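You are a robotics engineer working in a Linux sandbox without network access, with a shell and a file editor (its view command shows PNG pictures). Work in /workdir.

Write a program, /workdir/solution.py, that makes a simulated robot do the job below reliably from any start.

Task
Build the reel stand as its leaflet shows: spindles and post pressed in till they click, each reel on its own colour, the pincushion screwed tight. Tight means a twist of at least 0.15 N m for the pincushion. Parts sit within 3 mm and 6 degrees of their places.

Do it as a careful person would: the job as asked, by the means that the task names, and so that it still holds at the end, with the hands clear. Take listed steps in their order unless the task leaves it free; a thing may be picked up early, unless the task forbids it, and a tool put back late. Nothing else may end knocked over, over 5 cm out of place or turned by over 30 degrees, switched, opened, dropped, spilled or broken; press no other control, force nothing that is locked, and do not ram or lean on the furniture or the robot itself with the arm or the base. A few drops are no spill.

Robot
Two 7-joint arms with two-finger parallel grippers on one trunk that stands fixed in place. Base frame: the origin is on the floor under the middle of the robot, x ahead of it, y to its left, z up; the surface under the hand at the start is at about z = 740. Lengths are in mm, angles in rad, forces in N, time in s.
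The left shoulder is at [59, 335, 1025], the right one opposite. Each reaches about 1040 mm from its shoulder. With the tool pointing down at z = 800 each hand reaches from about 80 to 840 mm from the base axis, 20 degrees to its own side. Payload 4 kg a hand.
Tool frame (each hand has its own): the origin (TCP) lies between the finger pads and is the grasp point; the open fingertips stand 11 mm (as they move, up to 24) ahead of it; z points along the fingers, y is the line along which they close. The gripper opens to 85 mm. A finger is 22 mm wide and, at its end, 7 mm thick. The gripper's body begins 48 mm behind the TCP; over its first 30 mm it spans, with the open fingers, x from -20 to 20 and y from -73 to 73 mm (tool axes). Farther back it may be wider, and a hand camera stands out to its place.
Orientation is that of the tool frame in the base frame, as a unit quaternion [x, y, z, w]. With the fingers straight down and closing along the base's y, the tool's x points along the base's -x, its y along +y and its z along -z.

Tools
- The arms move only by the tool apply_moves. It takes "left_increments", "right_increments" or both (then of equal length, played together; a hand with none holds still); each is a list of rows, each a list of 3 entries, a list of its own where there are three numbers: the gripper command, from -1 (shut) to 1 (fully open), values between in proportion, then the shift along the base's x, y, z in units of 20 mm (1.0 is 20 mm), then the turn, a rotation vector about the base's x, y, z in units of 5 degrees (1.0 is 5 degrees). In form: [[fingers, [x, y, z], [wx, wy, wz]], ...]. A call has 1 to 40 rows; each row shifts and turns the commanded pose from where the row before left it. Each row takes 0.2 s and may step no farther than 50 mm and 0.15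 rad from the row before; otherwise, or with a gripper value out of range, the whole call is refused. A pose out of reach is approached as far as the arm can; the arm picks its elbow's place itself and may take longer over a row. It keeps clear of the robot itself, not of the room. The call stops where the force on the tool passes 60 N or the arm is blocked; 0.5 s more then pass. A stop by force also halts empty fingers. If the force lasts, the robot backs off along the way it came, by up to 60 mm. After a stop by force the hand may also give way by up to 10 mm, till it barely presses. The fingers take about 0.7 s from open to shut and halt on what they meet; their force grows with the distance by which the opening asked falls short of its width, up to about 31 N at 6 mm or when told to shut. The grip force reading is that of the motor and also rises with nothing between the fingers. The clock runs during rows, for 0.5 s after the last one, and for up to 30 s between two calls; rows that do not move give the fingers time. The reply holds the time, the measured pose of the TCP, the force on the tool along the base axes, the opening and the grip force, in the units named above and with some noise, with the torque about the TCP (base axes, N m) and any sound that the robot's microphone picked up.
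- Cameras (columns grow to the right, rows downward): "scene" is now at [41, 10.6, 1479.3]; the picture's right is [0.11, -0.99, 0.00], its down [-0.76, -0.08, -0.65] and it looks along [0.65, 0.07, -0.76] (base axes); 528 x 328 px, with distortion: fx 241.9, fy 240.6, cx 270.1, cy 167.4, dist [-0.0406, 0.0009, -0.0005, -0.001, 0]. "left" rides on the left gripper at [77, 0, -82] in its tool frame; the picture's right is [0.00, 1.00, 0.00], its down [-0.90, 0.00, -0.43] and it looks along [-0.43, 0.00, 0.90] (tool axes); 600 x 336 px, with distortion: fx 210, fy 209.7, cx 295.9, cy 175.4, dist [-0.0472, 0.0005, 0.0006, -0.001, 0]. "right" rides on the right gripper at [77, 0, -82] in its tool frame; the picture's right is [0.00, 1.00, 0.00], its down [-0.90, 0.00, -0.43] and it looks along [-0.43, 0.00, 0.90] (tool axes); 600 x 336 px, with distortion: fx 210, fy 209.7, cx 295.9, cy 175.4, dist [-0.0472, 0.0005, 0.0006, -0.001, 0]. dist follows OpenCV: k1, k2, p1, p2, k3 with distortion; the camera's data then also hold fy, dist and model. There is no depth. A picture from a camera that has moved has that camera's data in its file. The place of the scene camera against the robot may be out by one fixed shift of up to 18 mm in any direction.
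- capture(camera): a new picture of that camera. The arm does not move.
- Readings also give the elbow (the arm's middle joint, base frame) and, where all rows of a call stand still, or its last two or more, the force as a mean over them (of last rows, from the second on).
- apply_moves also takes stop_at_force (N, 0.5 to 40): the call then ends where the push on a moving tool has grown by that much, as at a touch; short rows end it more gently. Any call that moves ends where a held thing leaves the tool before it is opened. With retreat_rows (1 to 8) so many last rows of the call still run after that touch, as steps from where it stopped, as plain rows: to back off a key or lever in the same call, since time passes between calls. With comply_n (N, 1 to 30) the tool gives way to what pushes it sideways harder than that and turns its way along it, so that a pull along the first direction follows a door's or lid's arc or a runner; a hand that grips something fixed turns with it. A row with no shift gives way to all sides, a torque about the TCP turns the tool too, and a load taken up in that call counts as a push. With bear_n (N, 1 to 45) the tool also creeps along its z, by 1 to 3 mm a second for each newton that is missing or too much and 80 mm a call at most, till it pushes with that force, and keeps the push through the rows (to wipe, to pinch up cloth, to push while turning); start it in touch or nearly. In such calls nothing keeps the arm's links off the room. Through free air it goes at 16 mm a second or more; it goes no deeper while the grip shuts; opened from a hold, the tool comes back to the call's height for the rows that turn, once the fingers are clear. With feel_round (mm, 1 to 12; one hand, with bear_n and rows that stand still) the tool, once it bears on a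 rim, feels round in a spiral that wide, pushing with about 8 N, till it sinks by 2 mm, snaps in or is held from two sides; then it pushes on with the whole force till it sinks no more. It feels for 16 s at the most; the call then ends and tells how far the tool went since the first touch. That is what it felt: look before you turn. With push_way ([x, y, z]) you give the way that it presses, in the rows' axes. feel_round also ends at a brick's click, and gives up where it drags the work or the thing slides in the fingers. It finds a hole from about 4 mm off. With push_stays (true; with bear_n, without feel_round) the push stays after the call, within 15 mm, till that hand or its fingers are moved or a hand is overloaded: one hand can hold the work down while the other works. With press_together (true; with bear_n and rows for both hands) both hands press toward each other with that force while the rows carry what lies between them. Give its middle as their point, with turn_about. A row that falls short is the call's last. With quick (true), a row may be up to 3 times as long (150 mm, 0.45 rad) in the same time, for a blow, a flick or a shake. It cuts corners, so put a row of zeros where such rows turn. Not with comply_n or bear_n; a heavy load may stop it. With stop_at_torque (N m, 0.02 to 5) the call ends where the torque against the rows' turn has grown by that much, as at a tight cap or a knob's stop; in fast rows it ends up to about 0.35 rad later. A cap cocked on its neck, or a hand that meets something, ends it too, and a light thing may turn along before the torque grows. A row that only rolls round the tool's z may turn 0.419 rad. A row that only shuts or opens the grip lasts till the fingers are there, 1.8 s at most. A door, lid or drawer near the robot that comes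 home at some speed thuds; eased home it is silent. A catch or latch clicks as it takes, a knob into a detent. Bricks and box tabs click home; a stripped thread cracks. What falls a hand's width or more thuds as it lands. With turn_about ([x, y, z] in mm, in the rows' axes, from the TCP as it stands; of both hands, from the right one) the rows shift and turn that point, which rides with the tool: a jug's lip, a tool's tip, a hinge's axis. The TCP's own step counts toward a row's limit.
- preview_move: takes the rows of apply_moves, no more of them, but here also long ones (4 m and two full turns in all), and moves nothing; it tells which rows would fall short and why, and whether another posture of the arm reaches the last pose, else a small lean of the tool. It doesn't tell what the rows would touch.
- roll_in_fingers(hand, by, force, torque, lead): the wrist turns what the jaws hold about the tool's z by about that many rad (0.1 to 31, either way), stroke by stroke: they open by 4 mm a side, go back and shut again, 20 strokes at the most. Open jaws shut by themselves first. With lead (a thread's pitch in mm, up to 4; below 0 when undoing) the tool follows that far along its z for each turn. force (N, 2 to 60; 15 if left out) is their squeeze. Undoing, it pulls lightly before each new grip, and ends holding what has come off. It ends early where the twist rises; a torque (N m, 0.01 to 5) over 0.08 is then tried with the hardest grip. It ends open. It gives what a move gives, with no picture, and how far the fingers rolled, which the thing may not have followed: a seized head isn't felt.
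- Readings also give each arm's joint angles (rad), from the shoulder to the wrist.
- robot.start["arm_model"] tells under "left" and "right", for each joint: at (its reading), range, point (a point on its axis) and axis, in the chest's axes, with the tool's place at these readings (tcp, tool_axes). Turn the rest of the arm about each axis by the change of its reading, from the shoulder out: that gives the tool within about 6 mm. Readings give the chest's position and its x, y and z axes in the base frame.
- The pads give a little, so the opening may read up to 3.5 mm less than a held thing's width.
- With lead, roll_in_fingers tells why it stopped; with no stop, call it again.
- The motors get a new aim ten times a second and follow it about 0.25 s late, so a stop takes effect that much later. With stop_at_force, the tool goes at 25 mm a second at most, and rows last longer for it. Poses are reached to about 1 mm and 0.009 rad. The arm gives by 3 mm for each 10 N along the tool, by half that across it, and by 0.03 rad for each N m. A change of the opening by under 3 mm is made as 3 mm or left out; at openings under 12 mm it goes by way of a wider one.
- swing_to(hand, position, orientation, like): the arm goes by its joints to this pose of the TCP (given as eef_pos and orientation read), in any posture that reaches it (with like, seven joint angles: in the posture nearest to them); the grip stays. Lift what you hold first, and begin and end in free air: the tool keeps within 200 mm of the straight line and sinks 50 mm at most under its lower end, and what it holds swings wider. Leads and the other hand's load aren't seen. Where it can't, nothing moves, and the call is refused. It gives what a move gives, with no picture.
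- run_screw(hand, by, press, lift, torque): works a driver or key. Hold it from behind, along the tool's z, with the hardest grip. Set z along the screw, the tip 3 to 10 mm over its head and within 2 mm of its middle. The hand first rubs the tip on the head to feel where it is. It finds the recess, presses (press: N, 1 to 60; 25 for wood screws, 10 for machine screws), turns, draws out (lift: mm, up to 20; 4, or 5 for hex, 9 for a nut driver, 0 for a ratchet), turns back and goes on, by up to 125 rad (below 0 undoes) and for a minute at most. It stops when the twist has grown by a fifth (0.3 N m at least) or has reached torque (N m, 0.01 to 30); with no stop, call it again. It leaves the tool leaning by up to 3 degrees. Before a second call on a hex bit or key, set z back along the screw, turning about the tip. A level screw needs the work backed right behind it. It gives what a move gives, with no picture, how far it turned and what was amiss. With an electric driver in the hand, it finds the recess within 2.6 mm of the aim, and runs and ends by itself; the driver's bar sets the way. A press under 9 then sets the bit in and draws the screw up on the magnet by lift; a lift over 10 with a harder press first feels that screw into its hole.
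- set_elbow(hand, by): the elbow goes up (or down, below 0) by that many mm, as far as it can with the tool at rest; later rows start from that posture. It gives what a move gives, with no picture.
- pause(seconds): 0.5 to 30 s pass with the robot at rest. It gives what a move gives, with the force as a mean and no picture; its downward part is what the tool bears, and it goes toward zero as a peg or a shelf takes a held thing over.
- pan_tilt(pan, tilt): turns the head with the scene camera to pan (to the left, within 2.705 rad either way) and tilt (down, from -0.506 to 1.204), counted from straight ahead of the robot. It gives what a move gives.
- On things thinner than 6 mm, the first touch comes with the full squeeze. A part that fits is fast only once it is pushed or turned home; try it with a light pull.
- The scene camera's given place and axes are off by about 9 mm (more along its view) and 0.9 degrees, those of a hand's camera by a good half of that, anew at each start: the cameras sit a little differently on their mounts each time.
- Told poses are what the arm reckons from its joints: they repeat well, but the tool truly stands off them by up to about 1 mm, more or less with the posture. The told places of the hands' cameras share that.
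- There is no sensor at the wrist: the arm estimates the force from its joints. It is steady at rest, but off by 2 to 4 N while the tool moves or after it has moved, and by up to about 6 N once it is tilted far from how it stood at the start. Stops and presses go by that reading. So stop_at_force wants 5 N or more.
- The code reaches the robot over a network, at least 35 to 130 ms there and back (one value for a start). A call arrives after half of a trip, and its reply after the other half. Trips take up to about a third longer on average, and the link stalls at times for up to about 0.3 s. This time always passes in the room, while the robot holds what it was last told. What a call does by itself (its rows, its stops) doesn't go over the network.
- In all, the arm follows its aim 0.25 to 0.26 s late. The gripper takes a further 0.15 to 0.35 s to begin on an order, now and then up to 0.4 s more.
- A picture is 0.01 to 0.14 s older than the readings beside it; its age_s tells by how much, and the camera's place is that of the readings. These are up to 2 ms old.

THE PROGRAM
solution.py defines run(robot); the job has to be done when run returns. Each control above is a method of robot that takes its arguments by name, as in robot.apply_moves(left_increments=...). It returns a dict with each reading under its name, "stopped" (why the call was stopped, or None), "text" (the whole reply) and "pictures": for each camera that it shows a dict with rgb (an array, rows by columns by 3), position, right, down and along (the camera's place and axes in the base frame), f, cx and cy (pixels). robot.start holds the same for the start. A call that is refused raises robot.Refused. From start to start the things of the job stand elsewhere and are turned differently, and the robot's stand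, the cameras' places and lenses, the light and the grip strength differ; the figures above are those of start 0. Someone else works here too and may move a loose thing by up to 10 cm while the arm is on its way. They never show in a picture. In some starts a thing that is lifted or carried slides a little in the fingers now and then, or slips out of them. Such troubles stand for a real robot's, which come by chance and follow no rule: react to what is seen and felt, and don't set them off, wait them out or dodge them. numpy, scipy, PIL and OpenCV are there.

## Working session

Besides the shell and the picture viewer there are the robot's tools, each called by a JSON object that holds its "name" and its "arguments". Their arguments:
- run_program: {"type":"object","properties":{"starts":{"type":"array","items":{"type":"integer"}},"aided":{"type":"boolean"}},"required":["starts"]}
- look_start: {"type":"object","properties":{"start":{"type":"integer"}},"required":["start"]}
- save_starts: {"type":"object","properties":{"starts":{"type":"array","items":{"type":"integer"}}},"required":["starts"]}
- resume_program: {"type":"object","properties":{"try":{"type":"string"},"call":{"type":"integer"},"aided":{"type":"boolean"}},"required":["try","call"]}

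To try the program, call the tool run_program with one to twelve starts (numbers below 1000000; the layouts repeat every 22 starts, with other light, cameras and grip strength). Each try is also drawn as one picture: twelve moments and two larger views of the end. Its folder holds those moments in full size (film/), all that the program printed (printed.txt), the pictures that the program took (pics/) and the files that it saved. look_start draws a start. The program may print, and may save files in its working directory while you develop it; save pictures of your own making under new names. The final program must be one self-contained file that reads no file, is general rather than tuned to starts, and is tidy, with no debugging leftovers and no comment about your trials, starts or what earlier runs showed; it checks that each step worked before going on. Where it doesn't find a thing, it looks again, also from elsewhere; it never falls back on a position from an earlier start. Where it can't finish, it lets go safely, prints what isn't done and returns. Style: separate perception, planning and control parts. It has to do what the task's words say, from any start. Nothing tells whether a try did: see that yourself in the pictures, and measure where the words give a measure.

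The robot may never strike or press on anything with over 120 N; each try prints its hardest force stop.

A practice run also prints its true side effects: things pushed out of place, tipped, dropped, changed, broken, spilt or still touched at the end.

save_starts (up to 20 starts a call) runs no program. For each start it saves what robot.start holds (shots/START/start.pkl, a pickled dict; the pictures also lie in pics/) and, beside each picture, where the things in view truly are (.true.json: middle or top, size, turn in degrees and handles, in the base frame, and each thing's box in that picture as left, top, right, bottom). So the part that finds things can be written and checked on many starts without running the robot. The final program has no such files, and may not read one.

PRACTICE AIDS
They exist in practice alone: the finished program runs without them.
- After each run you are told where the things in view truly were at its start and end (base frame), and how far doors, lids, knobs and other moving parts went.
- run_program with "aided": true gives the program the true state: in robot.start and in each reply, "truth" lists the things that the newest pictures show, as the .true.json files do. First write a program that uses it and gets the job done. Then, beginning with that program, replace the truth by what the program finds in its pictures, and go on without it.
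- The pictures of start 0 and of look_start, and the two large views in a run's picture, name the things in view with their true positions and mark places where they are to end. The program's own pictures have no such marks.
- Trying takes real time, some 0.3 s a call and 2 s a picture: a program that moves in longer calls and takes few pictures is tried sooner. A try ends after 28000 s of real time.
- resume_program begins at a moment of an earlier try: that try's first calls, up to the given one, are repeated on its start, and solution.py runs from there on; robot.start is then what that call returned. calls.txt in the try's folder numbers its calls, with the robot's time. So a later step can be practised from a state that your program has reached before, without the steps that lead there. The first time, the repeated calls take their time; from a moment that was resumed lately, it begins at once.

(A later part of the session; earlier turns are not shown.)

```bash
cd /workdir; cat > solution.py <<'EOF'
import numpy as np, pickle, cv2
from scipy.spatial.transform import Rotation as Rot
DOWN = Rot.from_quat([0,1,0,0])
class Arm:
    def __init__(s, robot, name):
        s.r=robot; s.n=name; s.grip=1.0
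        s.upd(robot.start)
    def upd(s, rep):
        s.p=np.array(rep[s.n+'_eef_pos'],float); s.R=Rot.from_quat(rep[s.n+'_orientation'])
    def goto(s,p,R,step=45,grip=None):
        if grip is not None: s.grip=grip
        d=np.array(p,float)-s.p; w=(R*s.R.inv()).as_rotvec()
        n=int(max(1,np.ceil(np.linalg.norm(d)/step),np.ceil(np.linalg.norm(w)/0.14)))
        rows=[[s.grip,list(d/n/20),list(np.degrees(w)/n/5)]]*n
        rep=s.r.apply_moves(**{s.n+'_increments':rows})
        s.upd(rep); print(rep['text']); print(rep.keys(), rep['pictures'].keys())
        return rep
def ori(yaw=0,pitch=0):
    return Rot.from_euler('z',yaw,degrees=True)*Rot.from_euler('y',-pitch,degrees=True)*DOWN
def run(robot):
    L=Arm(robot,'left'); R=Arm(robot,'right')
    print([m for m in dir(robot) if not m.startswith('_')])
    if 'truth' in robot.start: print(robot.start['truth'])
    shots=[]
    def cap(c):
        r=robot.capture(camera=c); shots.append(r['pictures'][c]); print(r['text'])
        if 'truth' in r: print(r['truth'])
    R.goto([650,-200,1000],ori(0,40)); cap('right')
    R.goto([750,-200,980],ori(0,45)); cap('right')
    R.goto([800,-120,1000],ori(0,45)); cap('right')
    R.goto([800,-280,1000],ori(0,45)); cap('right')
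    R.goto([700,-250,930],ori(0,0)); cap('right')
    R.goto([700,-300,930],ori(0,-25)); cap('right')
    R.goto([660,-214,830],ori(0,0)); cap('right')
    R.goto([714,0,850],ori(0,0)); cap('right')
    R.goto([500,-400,1000],ori(0,0)); 
    L.goto([650,315,900],ori(0,0)); cap('left')
    L.goto([650,240,850],ori(90,0)); cap('left')
    L.goto([500,400,1000],ori(0,0))
    cap('scene')
    pickle.dump(shots,open('shots1.pkl','wb'))
EOF
```

```text
(no output)
```

{"name": "run_program", "arguments": {"starts": [0], "aided": true}}

```text
start 0: the program ran to its end; ended at 31 s after 23 calls; force stops 0; side effects: none; picture: runs/003_start0/film.png
truly, at the start (base frame, mm): reel stand base middle [714.0, 2.0, 758.0], turned -97.0 degrees; red cotton reel middle [730.0, 418.0, 763.0], turned 61.0 degrees; orange cotton reel middle [625.0, 213.0, 763.0], turned -164.0 degrees; yellow cotton reel middle [786.0, 221.0, 763.0], turned 83.0 degrees; green cotton reel middle [592.0, 404.0, 763.0], turned 150.0 degrees; blue cotton reel middle [544.0, 16.0, 763.0], turned -12.0 degrees; purple cotton reel middle [546.0, 228.0, 763.0], turned 125.0 degrees; bobbin disc middle [666.0, -214.0, 752.0], turned 122.0 degrees; bobbin middle [673.0, -348.0, 746.0], turned -139.0 degrees; bobbin middle [546.0, -139.0, 746.0], turned 64.0 degrees; bobbin middle [784.0, -243.0, 746.0], turned -34.0 degrees; bobbin middle [554.0, -372.0, 746.0], turned -103.0 degrees; spindle middle [578.0, 307.0, 783.0], turned -83.0 degrees; spindle middle [618.0, 312.0, 783.0], turned -83.0 degrees; spindle middle [658.0, 316.0, 783.0], turned -83.0 degrees; spindle middle [698.0, 321.0, 783.0], turned -83.0 degrees
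truly, at the end (base frame, mm): reel stand base middle [714.0, 2.0, 758.0], turned -97.0 degrees; red cotton reel middle [730.0, 418.0, 763.0], turned 61.0 degrees; orange cotton reel middle [625.0, 213.0, 763.0], turned -164.0 degrees; yellow cotton reel middle [786.0, 221.0, 763.0], turned 83.0 degrees; green cotton reel middle [592.0, 404.0, 763.0], turned 150.0 degrees; blue cotton reel middle [544.0, 16.0, 763.0], turned -12.0 degrees; purple cotton reel middle [546.0, 228.0, 763.0], turned 125.0 degrees; bobbin disc middle [666.0, -214.0, 752.0], turned 122.0 degrees; bobbin middle [673.0, -348.0, 746.0], turned -139.0 degrees; bobbin middle [546.0, -139.0, 746.0], turned 64.0 degrees; bobbin middle [784.0, -243.0, 746.0], turned -34.0 degrees; bobbin middle [554.0, -372.0, 746.0], turned -103.0 degrees; spindle middle [578.0, 307.0, 783.0], turned -83.0 degrees; spindle middle [618.0, 312.0, 783.0], turned -83.0 degrees; spindle middle [658.0, 316.0, 783.0], turned -83.0 degrees; spindle middle [698.0, 321.0, 783.0], turned -83.0 degrees
, 'right_torque', 'right_gripper_width', 'right_grasp_force', 'right_joint angles', 'right_elbow', "left joints allow a turn about the tool's z of", 'chest position', 'chest axes', 'head pan, tilt', 'truth', 'pictures']) dict_keys([])
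taken
[{'name': 'reel stand base', 'centre': [714.0, 2.0, 758.0], 'size': [210.0, 210.0, 37.0], 'yaw': -97.0, 'tilt': 0, 'foot_top_z': [740.0, 777.0]}, {'name': 'red cotton reel', 'centre': [730.0, 418.0, 763.0], 'size': [36.0, 36.0, 46.0], 'yaw': 61.0, 'tilt': 0, 'foot_top_z': [740.0, 786.0]}, {'name': 'orange cotton reel', 'centre': [625.0, 213.0, 763.0], 'size': [36.0, 36.0, 46.0], 'yaw': -164.0, 'tilt': 0, 'foot_top_z': [740.0, 786.0]}, {'name': 'yellow cotton reel', 'centre': [786.0, 221.0, 763.0], 'size': [36.0, 36.0, 46.0], 'yaw': 83.0, 'tilt': 0, 'foot_top_z': [740.0, 786.0]}, {'name': 'green cotton reel', 'centre': [592.0, 404.0, 763.0], 'size': [36.0, 36.0, 46.0], 'yaw': 150.0, 'tilt': 0, 'foot_top_z': [740.0, 786.0]}, {'name': 'blue cotton reel', 'centre': [544.0, 16.0, 763.0], 'size': [36.0, 36.0, 46.0], 'yaw': -12.0, 'tilt': 0, 'foot_top_z': [740.0, 786.0]}, {'name': 'purple cotton reel', 'centre': [546.0, 228.0, 763.0], 'size': [36.0, 36.0, 46.0], 'yaw': 125.0, 'tilt': 0, 'foot_top_z': [740.0, 786.0]}, {'name': 'bobbin disc', 'centre': [666.0, -214.0, 752.0], 'size': [104.0, 104.0, 24.0], 'yaw': 122.0, 'tilt': 0, 'foot_top_z': [740.0, 763.0]}, {'name': 'bobbin', 'centre': [673.0, -348.0, 746.0], 'size': [21.0, 21.0, 12.0], 'yaw': -139.0, 'tilt': 0, 'foot_top_z': [740.0, 751.0]}, {'name': 'bobbin', 'centre': [546.0, -139.0, 746.0], 'size': [21.0, 21.0, 12.0], 'yaw': 64.0, 'tilt': 0, 'foot_top_z': [740.0, 751.0]}, {'name': 'bobbin', 'centre': [784.0, -243.0, 746.0], 'size': [21.0, 21.0, 12.0], 'yaw': -34.0, 'tilt': 0, 'foot_top_z': [740.0, 751.0]}, {'name': 'bobbin', 'centre': [554.0, -372.0, 746.0], 'size': [21.0, 21.0, 12.0], 'yaw': -103.0, 'tilt': 0, 'foot_top_z': [740.0, 751.0]}, {'name': 'spindle', 'centre': [578.0, 307.0, 783.0], 'size': [8.0, 8.0, 75.0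], 'yaw': -83.0, 'tilt': 0, 'foot_top_z': [746.0, 821.0]}, {'name': 'spindle', 'centre': [618.0, 312.0, 783.0], 'size': [8.0, 8.0, 75.0], 'yaw': -83.0, 'tilt': 0, 'foot_top_z': [746.0, 821.0]}, {'name': 'spindle', 'centre': [658.0, 316.0, 783.0], 'size': [8.0, 8.0, 75.0], 'yaw': -83.0, 'tilt': 0, 'foot_top_z': [746.0, 821.0]}, {'name': 'spindle', 'centre': [698.0, 321.0, 783.0], 'size': [8.0, 8.0, 75.0], 'yaw': -83.0, 'tilt': 0, 'foot_top_z': [746.0, 821.0]}]
```

```bash
cd /workdir; ls -R runs/003_start0 | head -60; head -c 1500 runs/003_start0/printed.txt; echo; grep -v "^\[{" runs/003_start0/printed.txt | sed -n 2,30p | cut -c1-600; cat runs/003_start0/calls.txt | cut -c1-200; ls
```

```text
runs/003_start0:
calls.txt
film
film.png
pics
printed.txt
shots1.pkl
solution.py

runs/003_start0/film:
00_0s.png
01_7s.png
02_7s.png
03_14s.png
04_14s.png
05_21s.png
06_21s.png
07_27s.png
08_27s.png
09_31s.png
10_31s.png
11_31s.png

runs/003_start0/pics:
000_left.json
000_left.png
000_right.json
000_right.png
000_scene.json
000_scene.png
002_right.json
002_right.png
004_right.json
004_right.png
006_right.json
006_right.png
009_right.json
009_right.png
011_right.json
011_right.png
013_right.json
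013_right.png
016_right.json
016_right.png
018_right.json
018_right.png
022_left.json
022_left.png
025_left.json
025_left.png
027_scene.json
027_scene.png
['Refused', 'start']
[{'name': 'reel stand base', 'centre': [714.0, 2.0, 758.0], 'size': [210.0, 210.0, 37.0], 'yaw': -97.0, 'tilt': 0, 'foot_top_z': [740.0, 777.0]}, {'name': 'red cotton reel', 'centre': [730.0, 418.0, 763.0], 'size': [36.0, 36.0, 46.0], 'yaw': 61.0, 'tilt': 0, 'foot_top_z': [740.0, 786.0]}, {'name': 'orange cotton reel', 'centre': [625.0, 213.0, 763.0], 'size': [36.0, 36.0, 46.0], 'yaw': -164.0, 'tilt': 0, 'foot_top_z': [740.0, 786.0]}, {'name': 'yellow cotton reel', 'centre': [786.0, 221.0, 763.0], 'size': [36.0, 36.0, 46.0], 'yaw': 83.0, 'tilt': 0, 'foot_top_z': [740.0, 786.0]}, {'name': 'green cotton reel', 'centre': [592.0, 404.0, 763.0], 'size': [36.0, 36.0, 46.0], 'yaw': 150.0, 'tilt': 0, 'foot_top_z': [740.0, 786.0]}, {'name': 'blue cotton reel', 'centre': [544.0, 16.0, 763.0], 'size': [36.0, 36.0, 46.0], 'yaw': -12.0, 'tilt': 0, 'foot_top_z': [740.0, 786.0]}, {'name': 'purple cotton reel', 'centre': [546.0, 228.0, 763.0], 'size': [36.0, 36.0, 46.0], 'yaw': 125.0, 'tilt': 0, 'foot_top_z': [740.0, 786.0]}, {'name': 'bobbin disc', 'centre': [666.0, -214.0, 752.0], 'size': [104.0, 104.0, 24.0], 'yaw': 122.0, 'tilt': 0, 'foot_top_z': [740.0, 763.0]}, {'name': 'bobbin', 'centre': [673.0, -348.0, 746.0], 'size': [21.0, 21.0, 12.0], 'yaw': -139.0, 'tilt': 0, 'foot_top_z': [740.0, 751.0]}, {'name': 'bobbin', 'centre': [546.0, -139.0, 746.0], 'size': [21.0, 21.0, 12.0], 'yaw': 64.0, 'tilt': 0, 'foot_top_z': [740.0, 751.0]}, {'name': 'bobbin', 'centre': [784.0
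t: 1.6
left_eef_pos: [478.5, 258.8, 1066.4]
left_orientation: [-0.002, 1.0, 0.0, 0.001]
left_ft_force: [-0.2, -0.3, -0.5]
left_torque: [0.06, -0.02, 0.04]
left_gripper_width: 85.0
left_grasp_force: 0.0
left_joint angles: [-0.14, 0.305, -0.424, 1.456, 0.127, 1.403, 2.848]
left_elbow: [181.9, 352.9, 1426.9]
right_eef_pos: [650.2, -200.2, 999.8]
right_orientation: [-0.001, 0.94, 0.002, 0.341]
right_ft_force: [-1.1, -2.6, 2.6]
right_torque: [0.29, 0.25, 0.15]
right_gripper_width: 85.0
right_grasp_force: 0.1
right_joint angles: [0.026, 0.408, -0.394, 1.792, 0.939, 0.454, 2.051]
right_elbow: [225.1, -332.0, 1411.9]
right joints allow a turn about the tool's z of: [6.283, -1.222]
chest position: [-0.0, 0.1, 1024.8]
chest axes: [[1.0, 0.0, 0.0], [0.0, 1.0, 0.0], [0.0, 0.0, 1.0]]
head pan, tilt: [0.11, 0.862]
dict_keys(['stopped', 'text', 't', 'left_eef_pos', 'left_orientation', 'left_ft_force', 'left_torque', 'left_gripper_width', 'left_grasp_force', 'left_joint angles', 'left_elbow', 'right_eef_pos', 'right_orientation', 'right_ft_force', 'right_torque', 'right_gripper_width', 'right_grasp_force', 'right_joint angles', 'right_elbow', "right joints allow a turn about the tool's z of", 'chest position', 'chest axes', 'head pan, tilt', 'truth', 'pictures']) dict_keys([])
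taken
t: 3.2
left_eef_pos: [478.6, 258.9, 1066.5]
left_orientation: [-0.002, 1.0, 0.0, 0.002]
left_ft_force: [0.6, -0.4, -0.3]
left_torque: [0.12, 0.1, 0.02]
left_gripper_width: 85.0
1 1.6 s apply_moves
2 1.7 s capture
3 3.2 s apply_moves
4 3.3 s capture
5 4.7 s apply_moves
6 4.7 s capture
7 6.8 s apply_moves
8 6.9 s capture
9 9.5 s apply_moves
10 9.6 s capture
11 11.1 s apply_moves
12 11.2 s capture
13 14.0 s apply_moves
14 14.1 s capture
15 16.8 s apply_moves
16 16.9 s capture
17 21.0 s apply_moves
18 23.6 s apply_moves
19 23.6 s capture
20 27.4 s apply_moves
21 27.4 s capture
22 30.6 s apply_moves
23 30.7 s capture
pics
runs
shots
solution.py
start0
v
```

```bash
cd /workdir; cat > mont.py <<'EOF'
import sys,cv2,numpy as np
def mont(files,out,scale=1.5,cols=2,rot=True,crop=None):
    ims=[]
    for f in files:
        i=cv2.imread(f) if isinstance(f,str) else f
        if crop: i=i[crop[1]:crop[3],crop[0]:crop[2]]
        if rot and (not isinstance(f,str) or 'scene' not in f): i=i[::-1,::-1]
        i=cv2.resize(i,None,fx=scale,fy=scale,interpolation=cv2.INTER_CUBIC)
        if isinstance(f,str): cv2.putText(i,f.split('/')[-1],(5,15),0,0.5,(0,0,255),1)
        ims.append(i)
    h=max(i.shape[0] for i in ims); w=max(i.shape[1] for i in ims)
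    rows=(len(ims)+cols-1)//cols
    M=np.zeros((rows*h,cols*w,3),np.uint8)
    for k,i in enumerate(ims): M[k//cols*h:k//cols*h+i.shape[0],k%cols*w:k%cols*w+i.shape[1]]=i
    cv2.imwrite(out,M)
if __name__=='__main__':
    mont(sys.argv[4:],sys.argv[1],float(sys.argv[2]),int(sys.argv[3]))
EOF
P=runs/003_start0/pics; python3 mont.py v/a.png 1.6 2 $P/002_right.png $P/004_right.png $P/006_right.png $P/009_right.png; python3 mont.py v/b.png 1.6 2 $P/011_right.png $P/013_right.png $P/016_right.png $P/018_right.png $P/022_left.png $P/025_left.png
```

```text
(no output)
```

View /workdir/v/a.png

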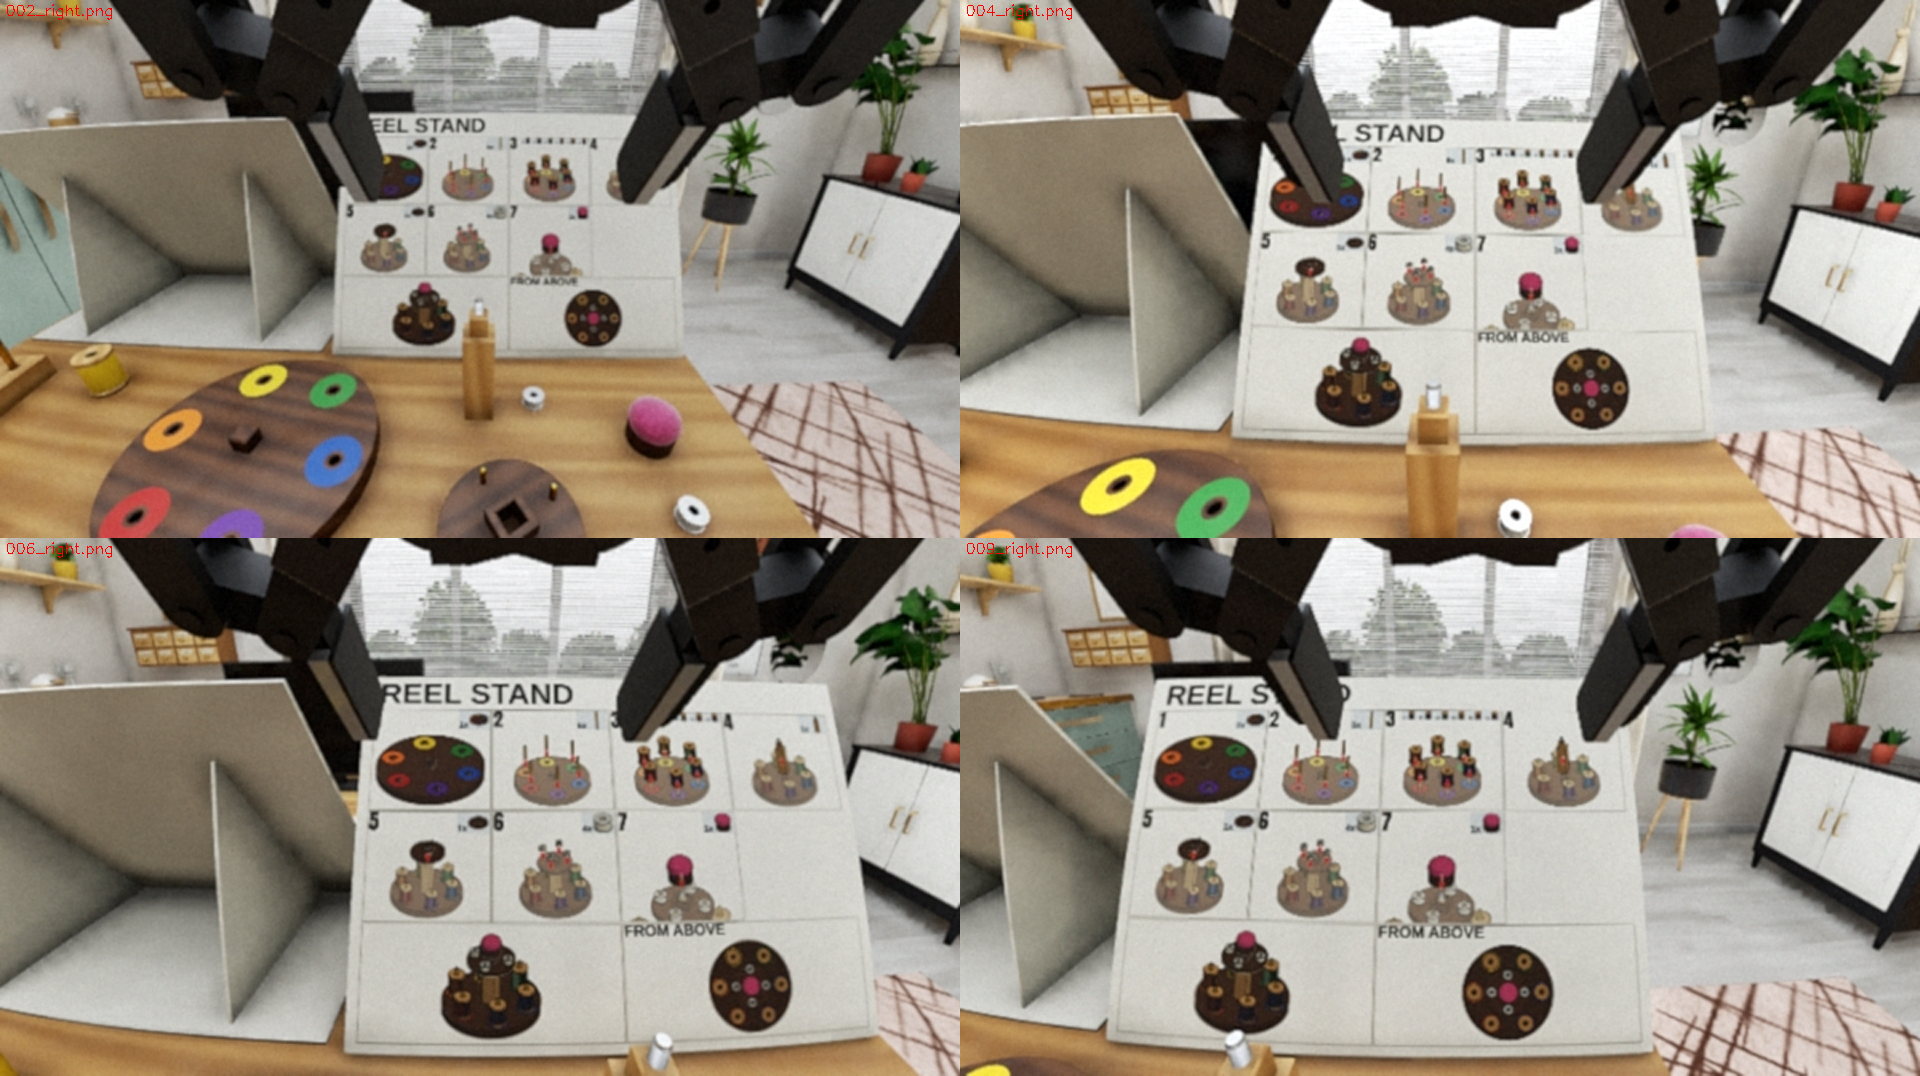

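View /workdir/v/b.png

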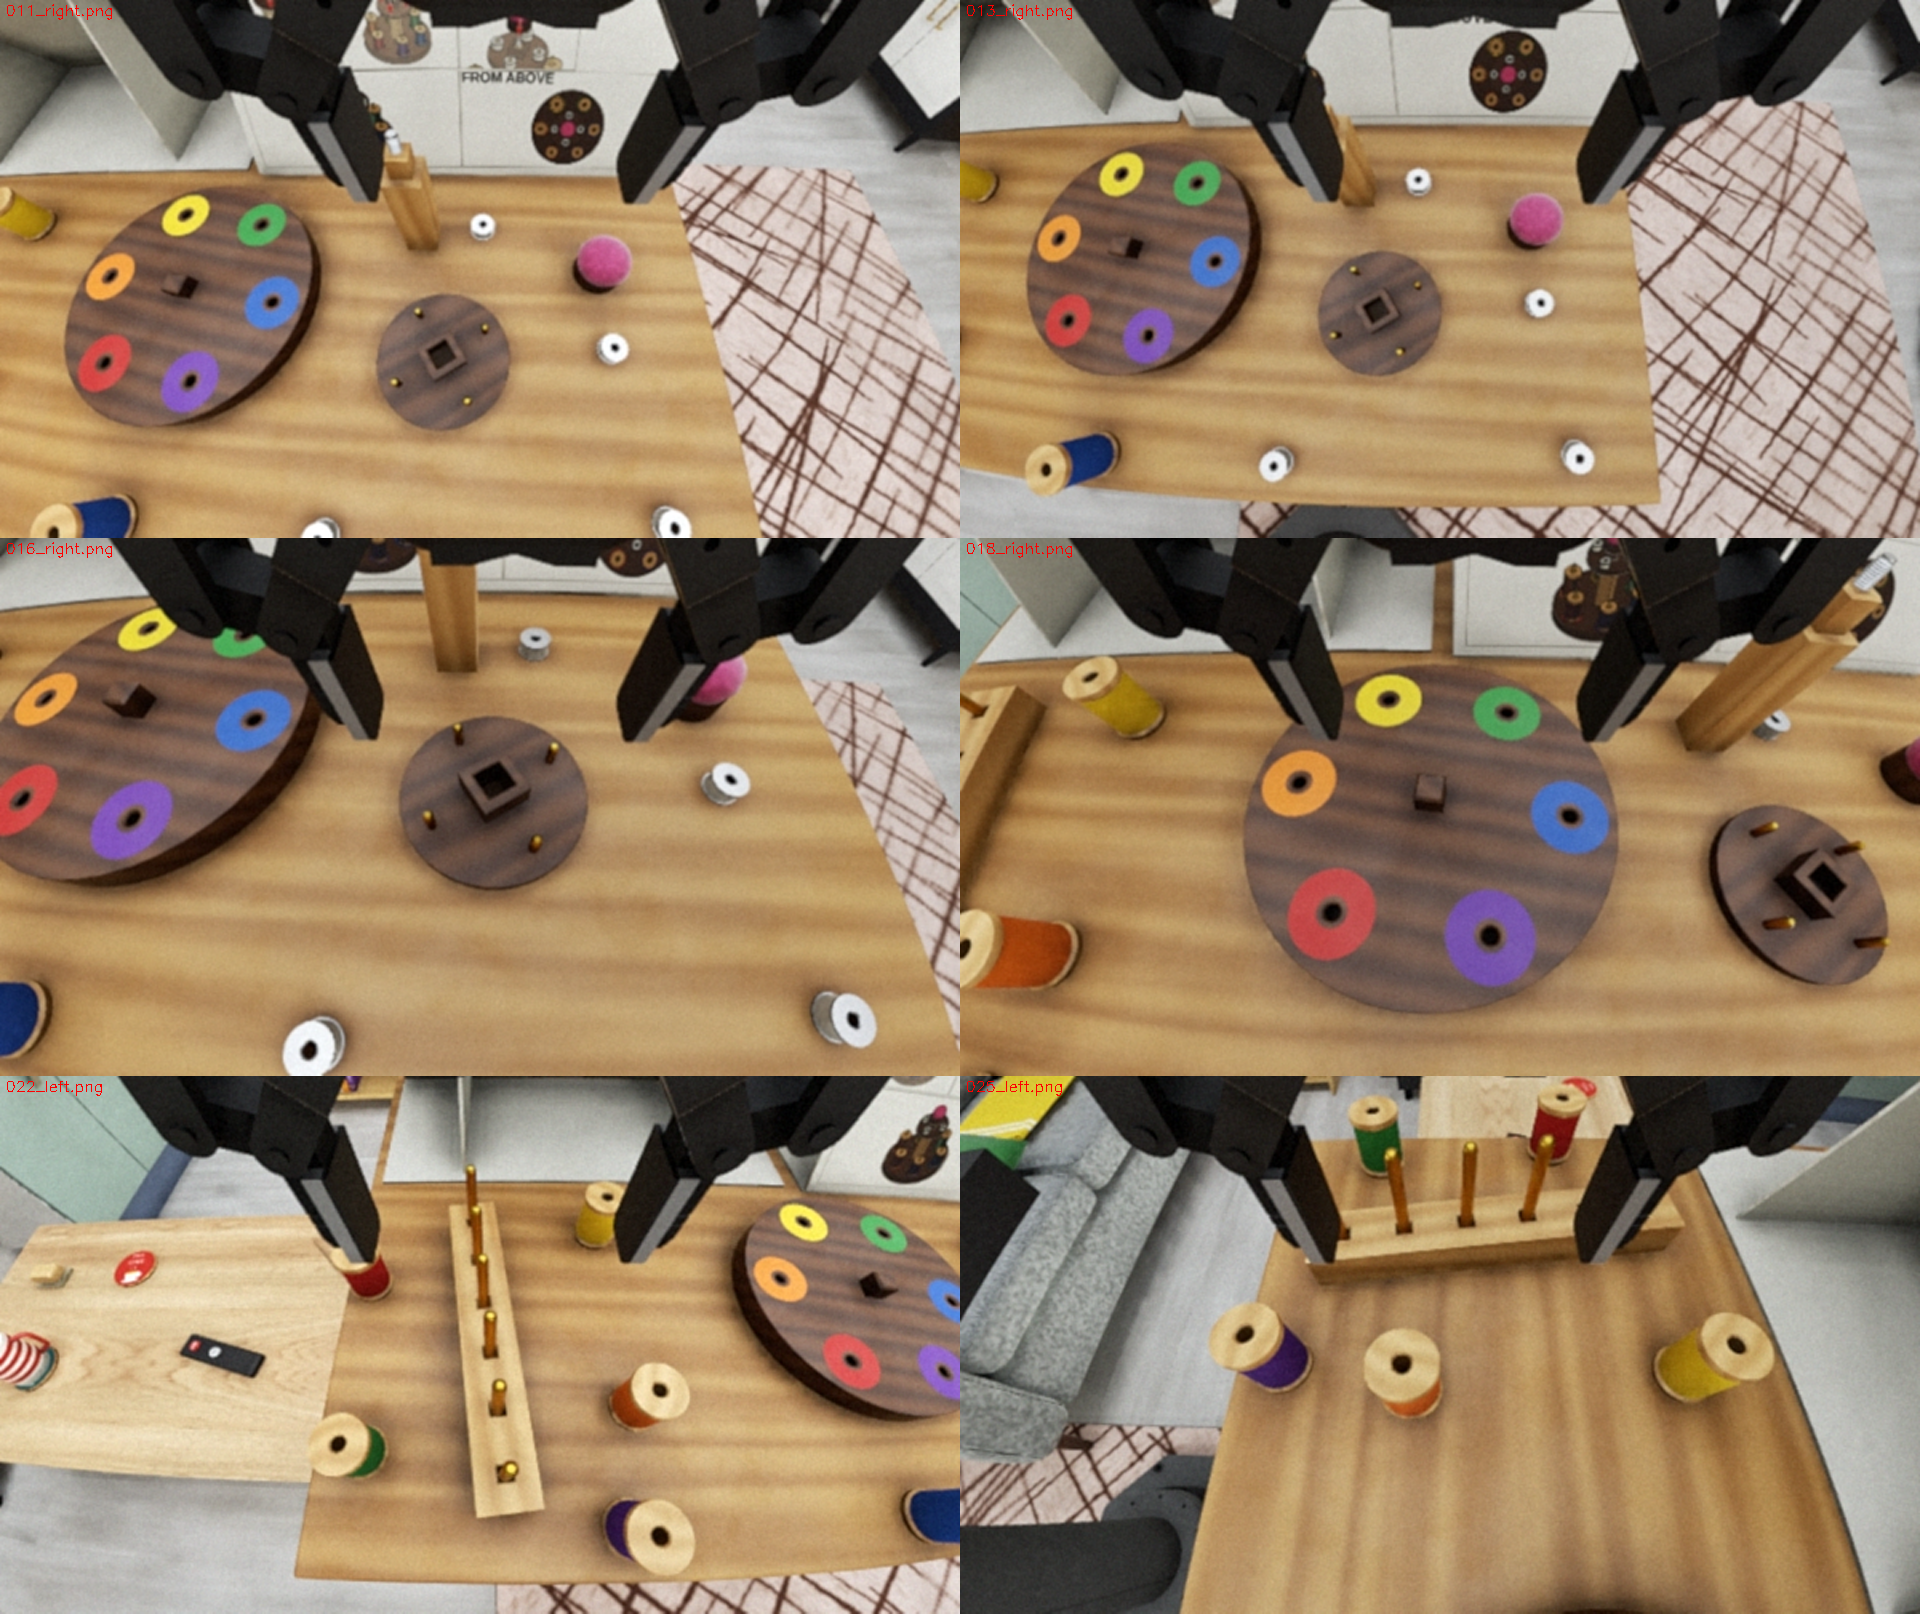

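```bash
cd /workdir; python3 - <<'EOF'
s=open('solution.py').read()
i=s.index('def run(robot)')
s=s[:i].replace("s.upd(rep); print(rep['text']); print(rep.keys(), rep['pictures'].keys())","s.upd(rep); print(rep['t'],rep['stopped'],np.round(s.p-p,1),rep[s.n+'_joint angles'],[v for k,v in rep.items() if 'allow' in k])")
s+='''
def run(robot):
    L=Arm(robot,'left'); R=Arm(robot,'right')
    shots=[]
    def cap(c):
        r=robot.capture(camera=c); p=r['pictures'][c]; p['cam']=c; A=L if c=='left' else R
        p['tcp']=A.p.copy(); p['quat']=A.R.as_quat(); shots.append(p)
    def look(A,target,dist,yaw,pitch,v=-0.2):
        Rm=ori(yaw,pitch)
        d=Rm.apply([-0.43,0,0.9]+v*np.array([-0.9,0,-0.43])); d/=np.linalg.norm(d)
        cam=np.array(target)-d*dist
        p=cam-Rm.apply([77,0,-82])
        print('look',target,p)
        A.goto(p,Rm); cap(A.n)
    R.goto([700,-200,1050],ori(0,40))
    R.goto([880,-120,1010],ori(0,45)); cap('right')
    R.goto([920,-120,980],ori(0,45)); cap('right')
    R.goto([920,-260,980],ori(0,45)); cap('right')
    R.goto([900,-120,920],ori(0,45)); cap('right')
    R.goto([900,-260,920],ori(0,45)); cap('right')
    R.goto([700,-250,1050],ori(0,0))
    for yaw,pitch in [(0,0),(0,-25),(45,-10),(90,-10),(-45,-10),(-90,-10),(0,15)]:
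        look(R,[714,2,760],260,yaw,pitch,-0.15)
    R.goto([700,-200,1000],ori(0,0))
    for yaw,pitch in [(0,0),(0,-25),(60,0),(-60,0),(0,20)]:
        look(R,[770,-190,860],190,yaw,pitch,-0.15)
    R.goto([600,-300,1000],ori(0,0))
    pickle.dump(shots,open('shots2.pkl','wb'))
'''
open('solution.py','w').write(s)
EOF
```

```text
(no output)
```

{"name": "run_program", "arguments": {"starts": [0]}}

```text
start 0: the program ran to its end; ended at 33 s after 38 calls; force stops 0; side effects: none; picture: runs/004_start0/film.png
truly, at the start (base frame, mm): reel stand base middle [714.0, 2.0, 758.0], turned -97.0 degrees; red cotton reel middle [730.0, 418.0, 763.0], turned 61.0 degrees; orange cotton reel middle [625.0, 213.0, 763.0], turned -164.0 degrees; yellow cotton reel middle [786.0, 221.0, 763.0], turned 83.0 degrees; green cotton reel middle [592.0, 404.0, 763.0], turned 150.0 degrees; blue cotton reel middle [544.0, 16.0, 763.0], turned -12.0 degrees; purple cotton reel middle [546.0, 228.0, 763.0], turned 125.0 degrees; bobbin disc middle [666.0, -214.0, 752.0], turned 122.0 degrees; bobbin middle [673.0, -348.0, 746.0], turned -139.0 degrees; bobbin middle [546.0, -139.0, 746.0], turned 64.0 degrees; bobbin middle [784.0, -243.0, 746.0], turned -34.0 degrees; bobbin middle [554.0, -372.0, 746.0], turned -103.0 degrees; spindle middle [578.0, 307.0, 783.0], turned -83.0 degrees; spindle middle [618.0, 312.0, 783.0], turned -83.0 degrees; spindle middle [658.0, 316.0, 783.0], turned -83.0 degrees; spindle middle [698.0, 321.0, 783.0], turned -83.0 degrees
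truly, at the end (base frame, mm): reel stand base middle [714.0, 2.0, 758.0], turned -97.0 degrees; red cotton reel middle [730.0, 418.0, 763.0], turned 61.0 degrees; orange cotton reel middle [625.0, 213.0, 763.0], turned -164.0 degrees; yellow cotton reel middle [786.0, 221.0, 763.0], turned 83.0 degrees; green cotton reel middle [592.0, 404.0, 763.0], turned 150.0 degrees; blue cotton reel middle [544.0, 16.0, 763.0], turned -12.0 degrees; purple cotton reel middle [546.0, 228.0, 763.0], turned 125.0 degrees; bobbin disc middle [666.0, -214.0, 752.0], turned 122.0 degrees; bobbin middle [673.0, -348.0, 746.0], turned -139.0 degrees; bobbin middle [546.0, -139.0, 746.0], turned 64.0 degrees; bobbin middle [784.0, -243.0, 746.0], turned -34.0 degrees; bobbin middle [554.0, -372.0, 746.0], turned -103.0 degrees; spindle middle [578.0, 307.0, 783.0], turned -83.0 degrees; spindle middle [618.0, 312.0, 783.0], turned -83.0 degrees; spindle middle [658.0, 316.0, 783.0], turned -83.0 degrees; spindle middle [698.0, 321.0, 783.0], turned -83.0 degrees
 -0.524]]
5.8 None [-0.5 -0.7  0.2] [-0.087, 0.995, -0.546, 0.866, 0.846, 0.649, 2.595] [[6.283, -0.524]]
7.4 None [-0.4  1.4  0. ] [0.197, 1.054, -0.358, 0.883, 0.944, 0.614, 2.257] [[6.283, -0.873]]
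9.6 None [ 1.1 -0.2 -0.5] [-0.072, 0.993, -0.438, 1.042, 0.916, 0.485, 2.428] [[6.283, -0.698]]
12.5 None [-0.7 -1.3  0.2] [0.035, 0.995, -0.649, 0.311, 0.564, 1.888, 2.913] [[6.109, -0.175]]
look [714, 2, 760] [714.95441762   2.         926.63038712]
14.3 None [ -7.4 -96.5  46.3] [0.34, 1.208, -0.559, 0.04, 0.552, 1.897, 2.78] [[5.76, -0.175]]
look [714, 2, 760] [785.28604068   2.         910.61506309]
15.3 None [-77.7 -95.6  61.5] [0.342, 1.211, -0.559, 0.035, 0.552, 1.899, 2.78] [[5.76, -0.175]]
look [714, 2, 760] [735.12480161  23.12480161 923.93316425]
16.1 None [ -27.8 -114.4   47.1] [0.347, 1.213, -0.557, 0.03, 0.552, 1.899, 2.794] [[5.76, -0.175]]
look [714, 2, 760] [714.          31.87498094 923.93316425]
17.0 None [  -8.3 -119.2   44.3] [0.344, 1.201, -0.552, 0.073, 0.539, 1.874, 2.84] [[5.76, -0.175]]
look [714, 2, 760] [735.12480161 -19.12480161 923.93316425]
17.9 None [-29.3 -66.6  42.2] [0.344, 1.203, -0.552, 0.08, 0.538, 1.871, 2.808] [[5.76, -0.175]]
look [714, 2, 760] [714.         -27.87498094 923.93316425]
20.1 None [ -8.1 -48.7  34.6] [0.349, 1.227, -0.56, 0.045, 0.518, 1.876, 2.532] [[5.585, -0.524]]
look [714, 2, 760] [671.79477895   2.         921.19961583]
22.1 None [-1.3  0.2  0.3] [0.351, 0.934, -0.546, 0.922, 0.632, 1.208, 2.307] [[5.934, -0.873]]
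24.5 None [ 0.7  1.8 -1. ] [0.07, 0.991, -0.604, 0.501, 0.497, 1.714, 2.793] [[6.109, -0.349]]
look [770, -190, 860] [ 791.42822826 -190.          959.69143674]
26.7 None [-58.1  -7.1  25.8] [0.187, 1.194, -0.527, 0.026, 0.517, 1.916, 2.939] [[5.934, 0.0]]
look [770, -190, 860] [ 831.55199185 -190.          941.29516484]
27.6 None [-98.3  -7.   42.5] [0.187, 1.196, -0.527, 0.026, 0.517, 1.916, 2.939] [[5.934, 0.0]]
look [770, -190, 860] [ 780.71411413 -171.44260997  959.69143674]
28.5 None [-45.5 -24.2  22.4] [0.194, 1.201, -0.522, 0.019, 0.52, 1.913, 3.007] [[5.934, 0.0]]
look [770, -190, 860] [ 780.71411413 -208.55739003  959.69143674]
29.4 None [-42.9  11.7  19.7] [0.192, 1.204, -0.518, 0.019, 0.518, 1.904, 2.909] [[5.934, -0.175]]
look [770, -190, 860] [ 756.03946849 -190.          961.00819317]
31.1 None [ 0.3 -0.3  0.4] [-0.042, 0.887, -0.689, 0.976, 0.71, 1.131, 2.569] [[6.283, -0.524]]
32.8 None [-0.9  1.4  0. ] [-0.337, 0.707, -0.798, 1.182, 0.483, 1.433, 2.749] [[6.283, -0.524]]
```

```bash
cd /workdir; P=runs/004_start0/pics; ls $P/*.png | tr '\n' ' '; F=($(ls $P/*right.png)); python3 mont.py v/a.png 1.6 2 ${F[2]} ${F[3]} ${F[4]} ${F[5]} ${F[17]} ${F[14]}
```

```text
runs/004_start0/pics/000_left.png runs/004_start0/pics/000_right.png runs/004_start0/pics/000_scene.png runs/004_start0/pics/003_right.png runs/004_start0/pics/005_right.png runs/004_start0/pics/008_right.png runs/004_start0/pics/010_right.png runs/004_start0/pics/012_right.png runs/004_start0/pics/016_right.png runs/004_start0/pics/018_right.png runs/004_start0/pics/020_right.png runs/004_start0/pics/022_right.png runs/004_start0/pics/025_right.png runs/004_start0/pics/027_right.png runs/004_start0/pics/029_right.png runs/004_start0/pics/033_right.png runs/004_start0/pics/035_right.png runs/004_start0/pics/037_right.png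 runs/004_start0/pics/039_right.png runs/004_start0/pics/042_right.png 
```

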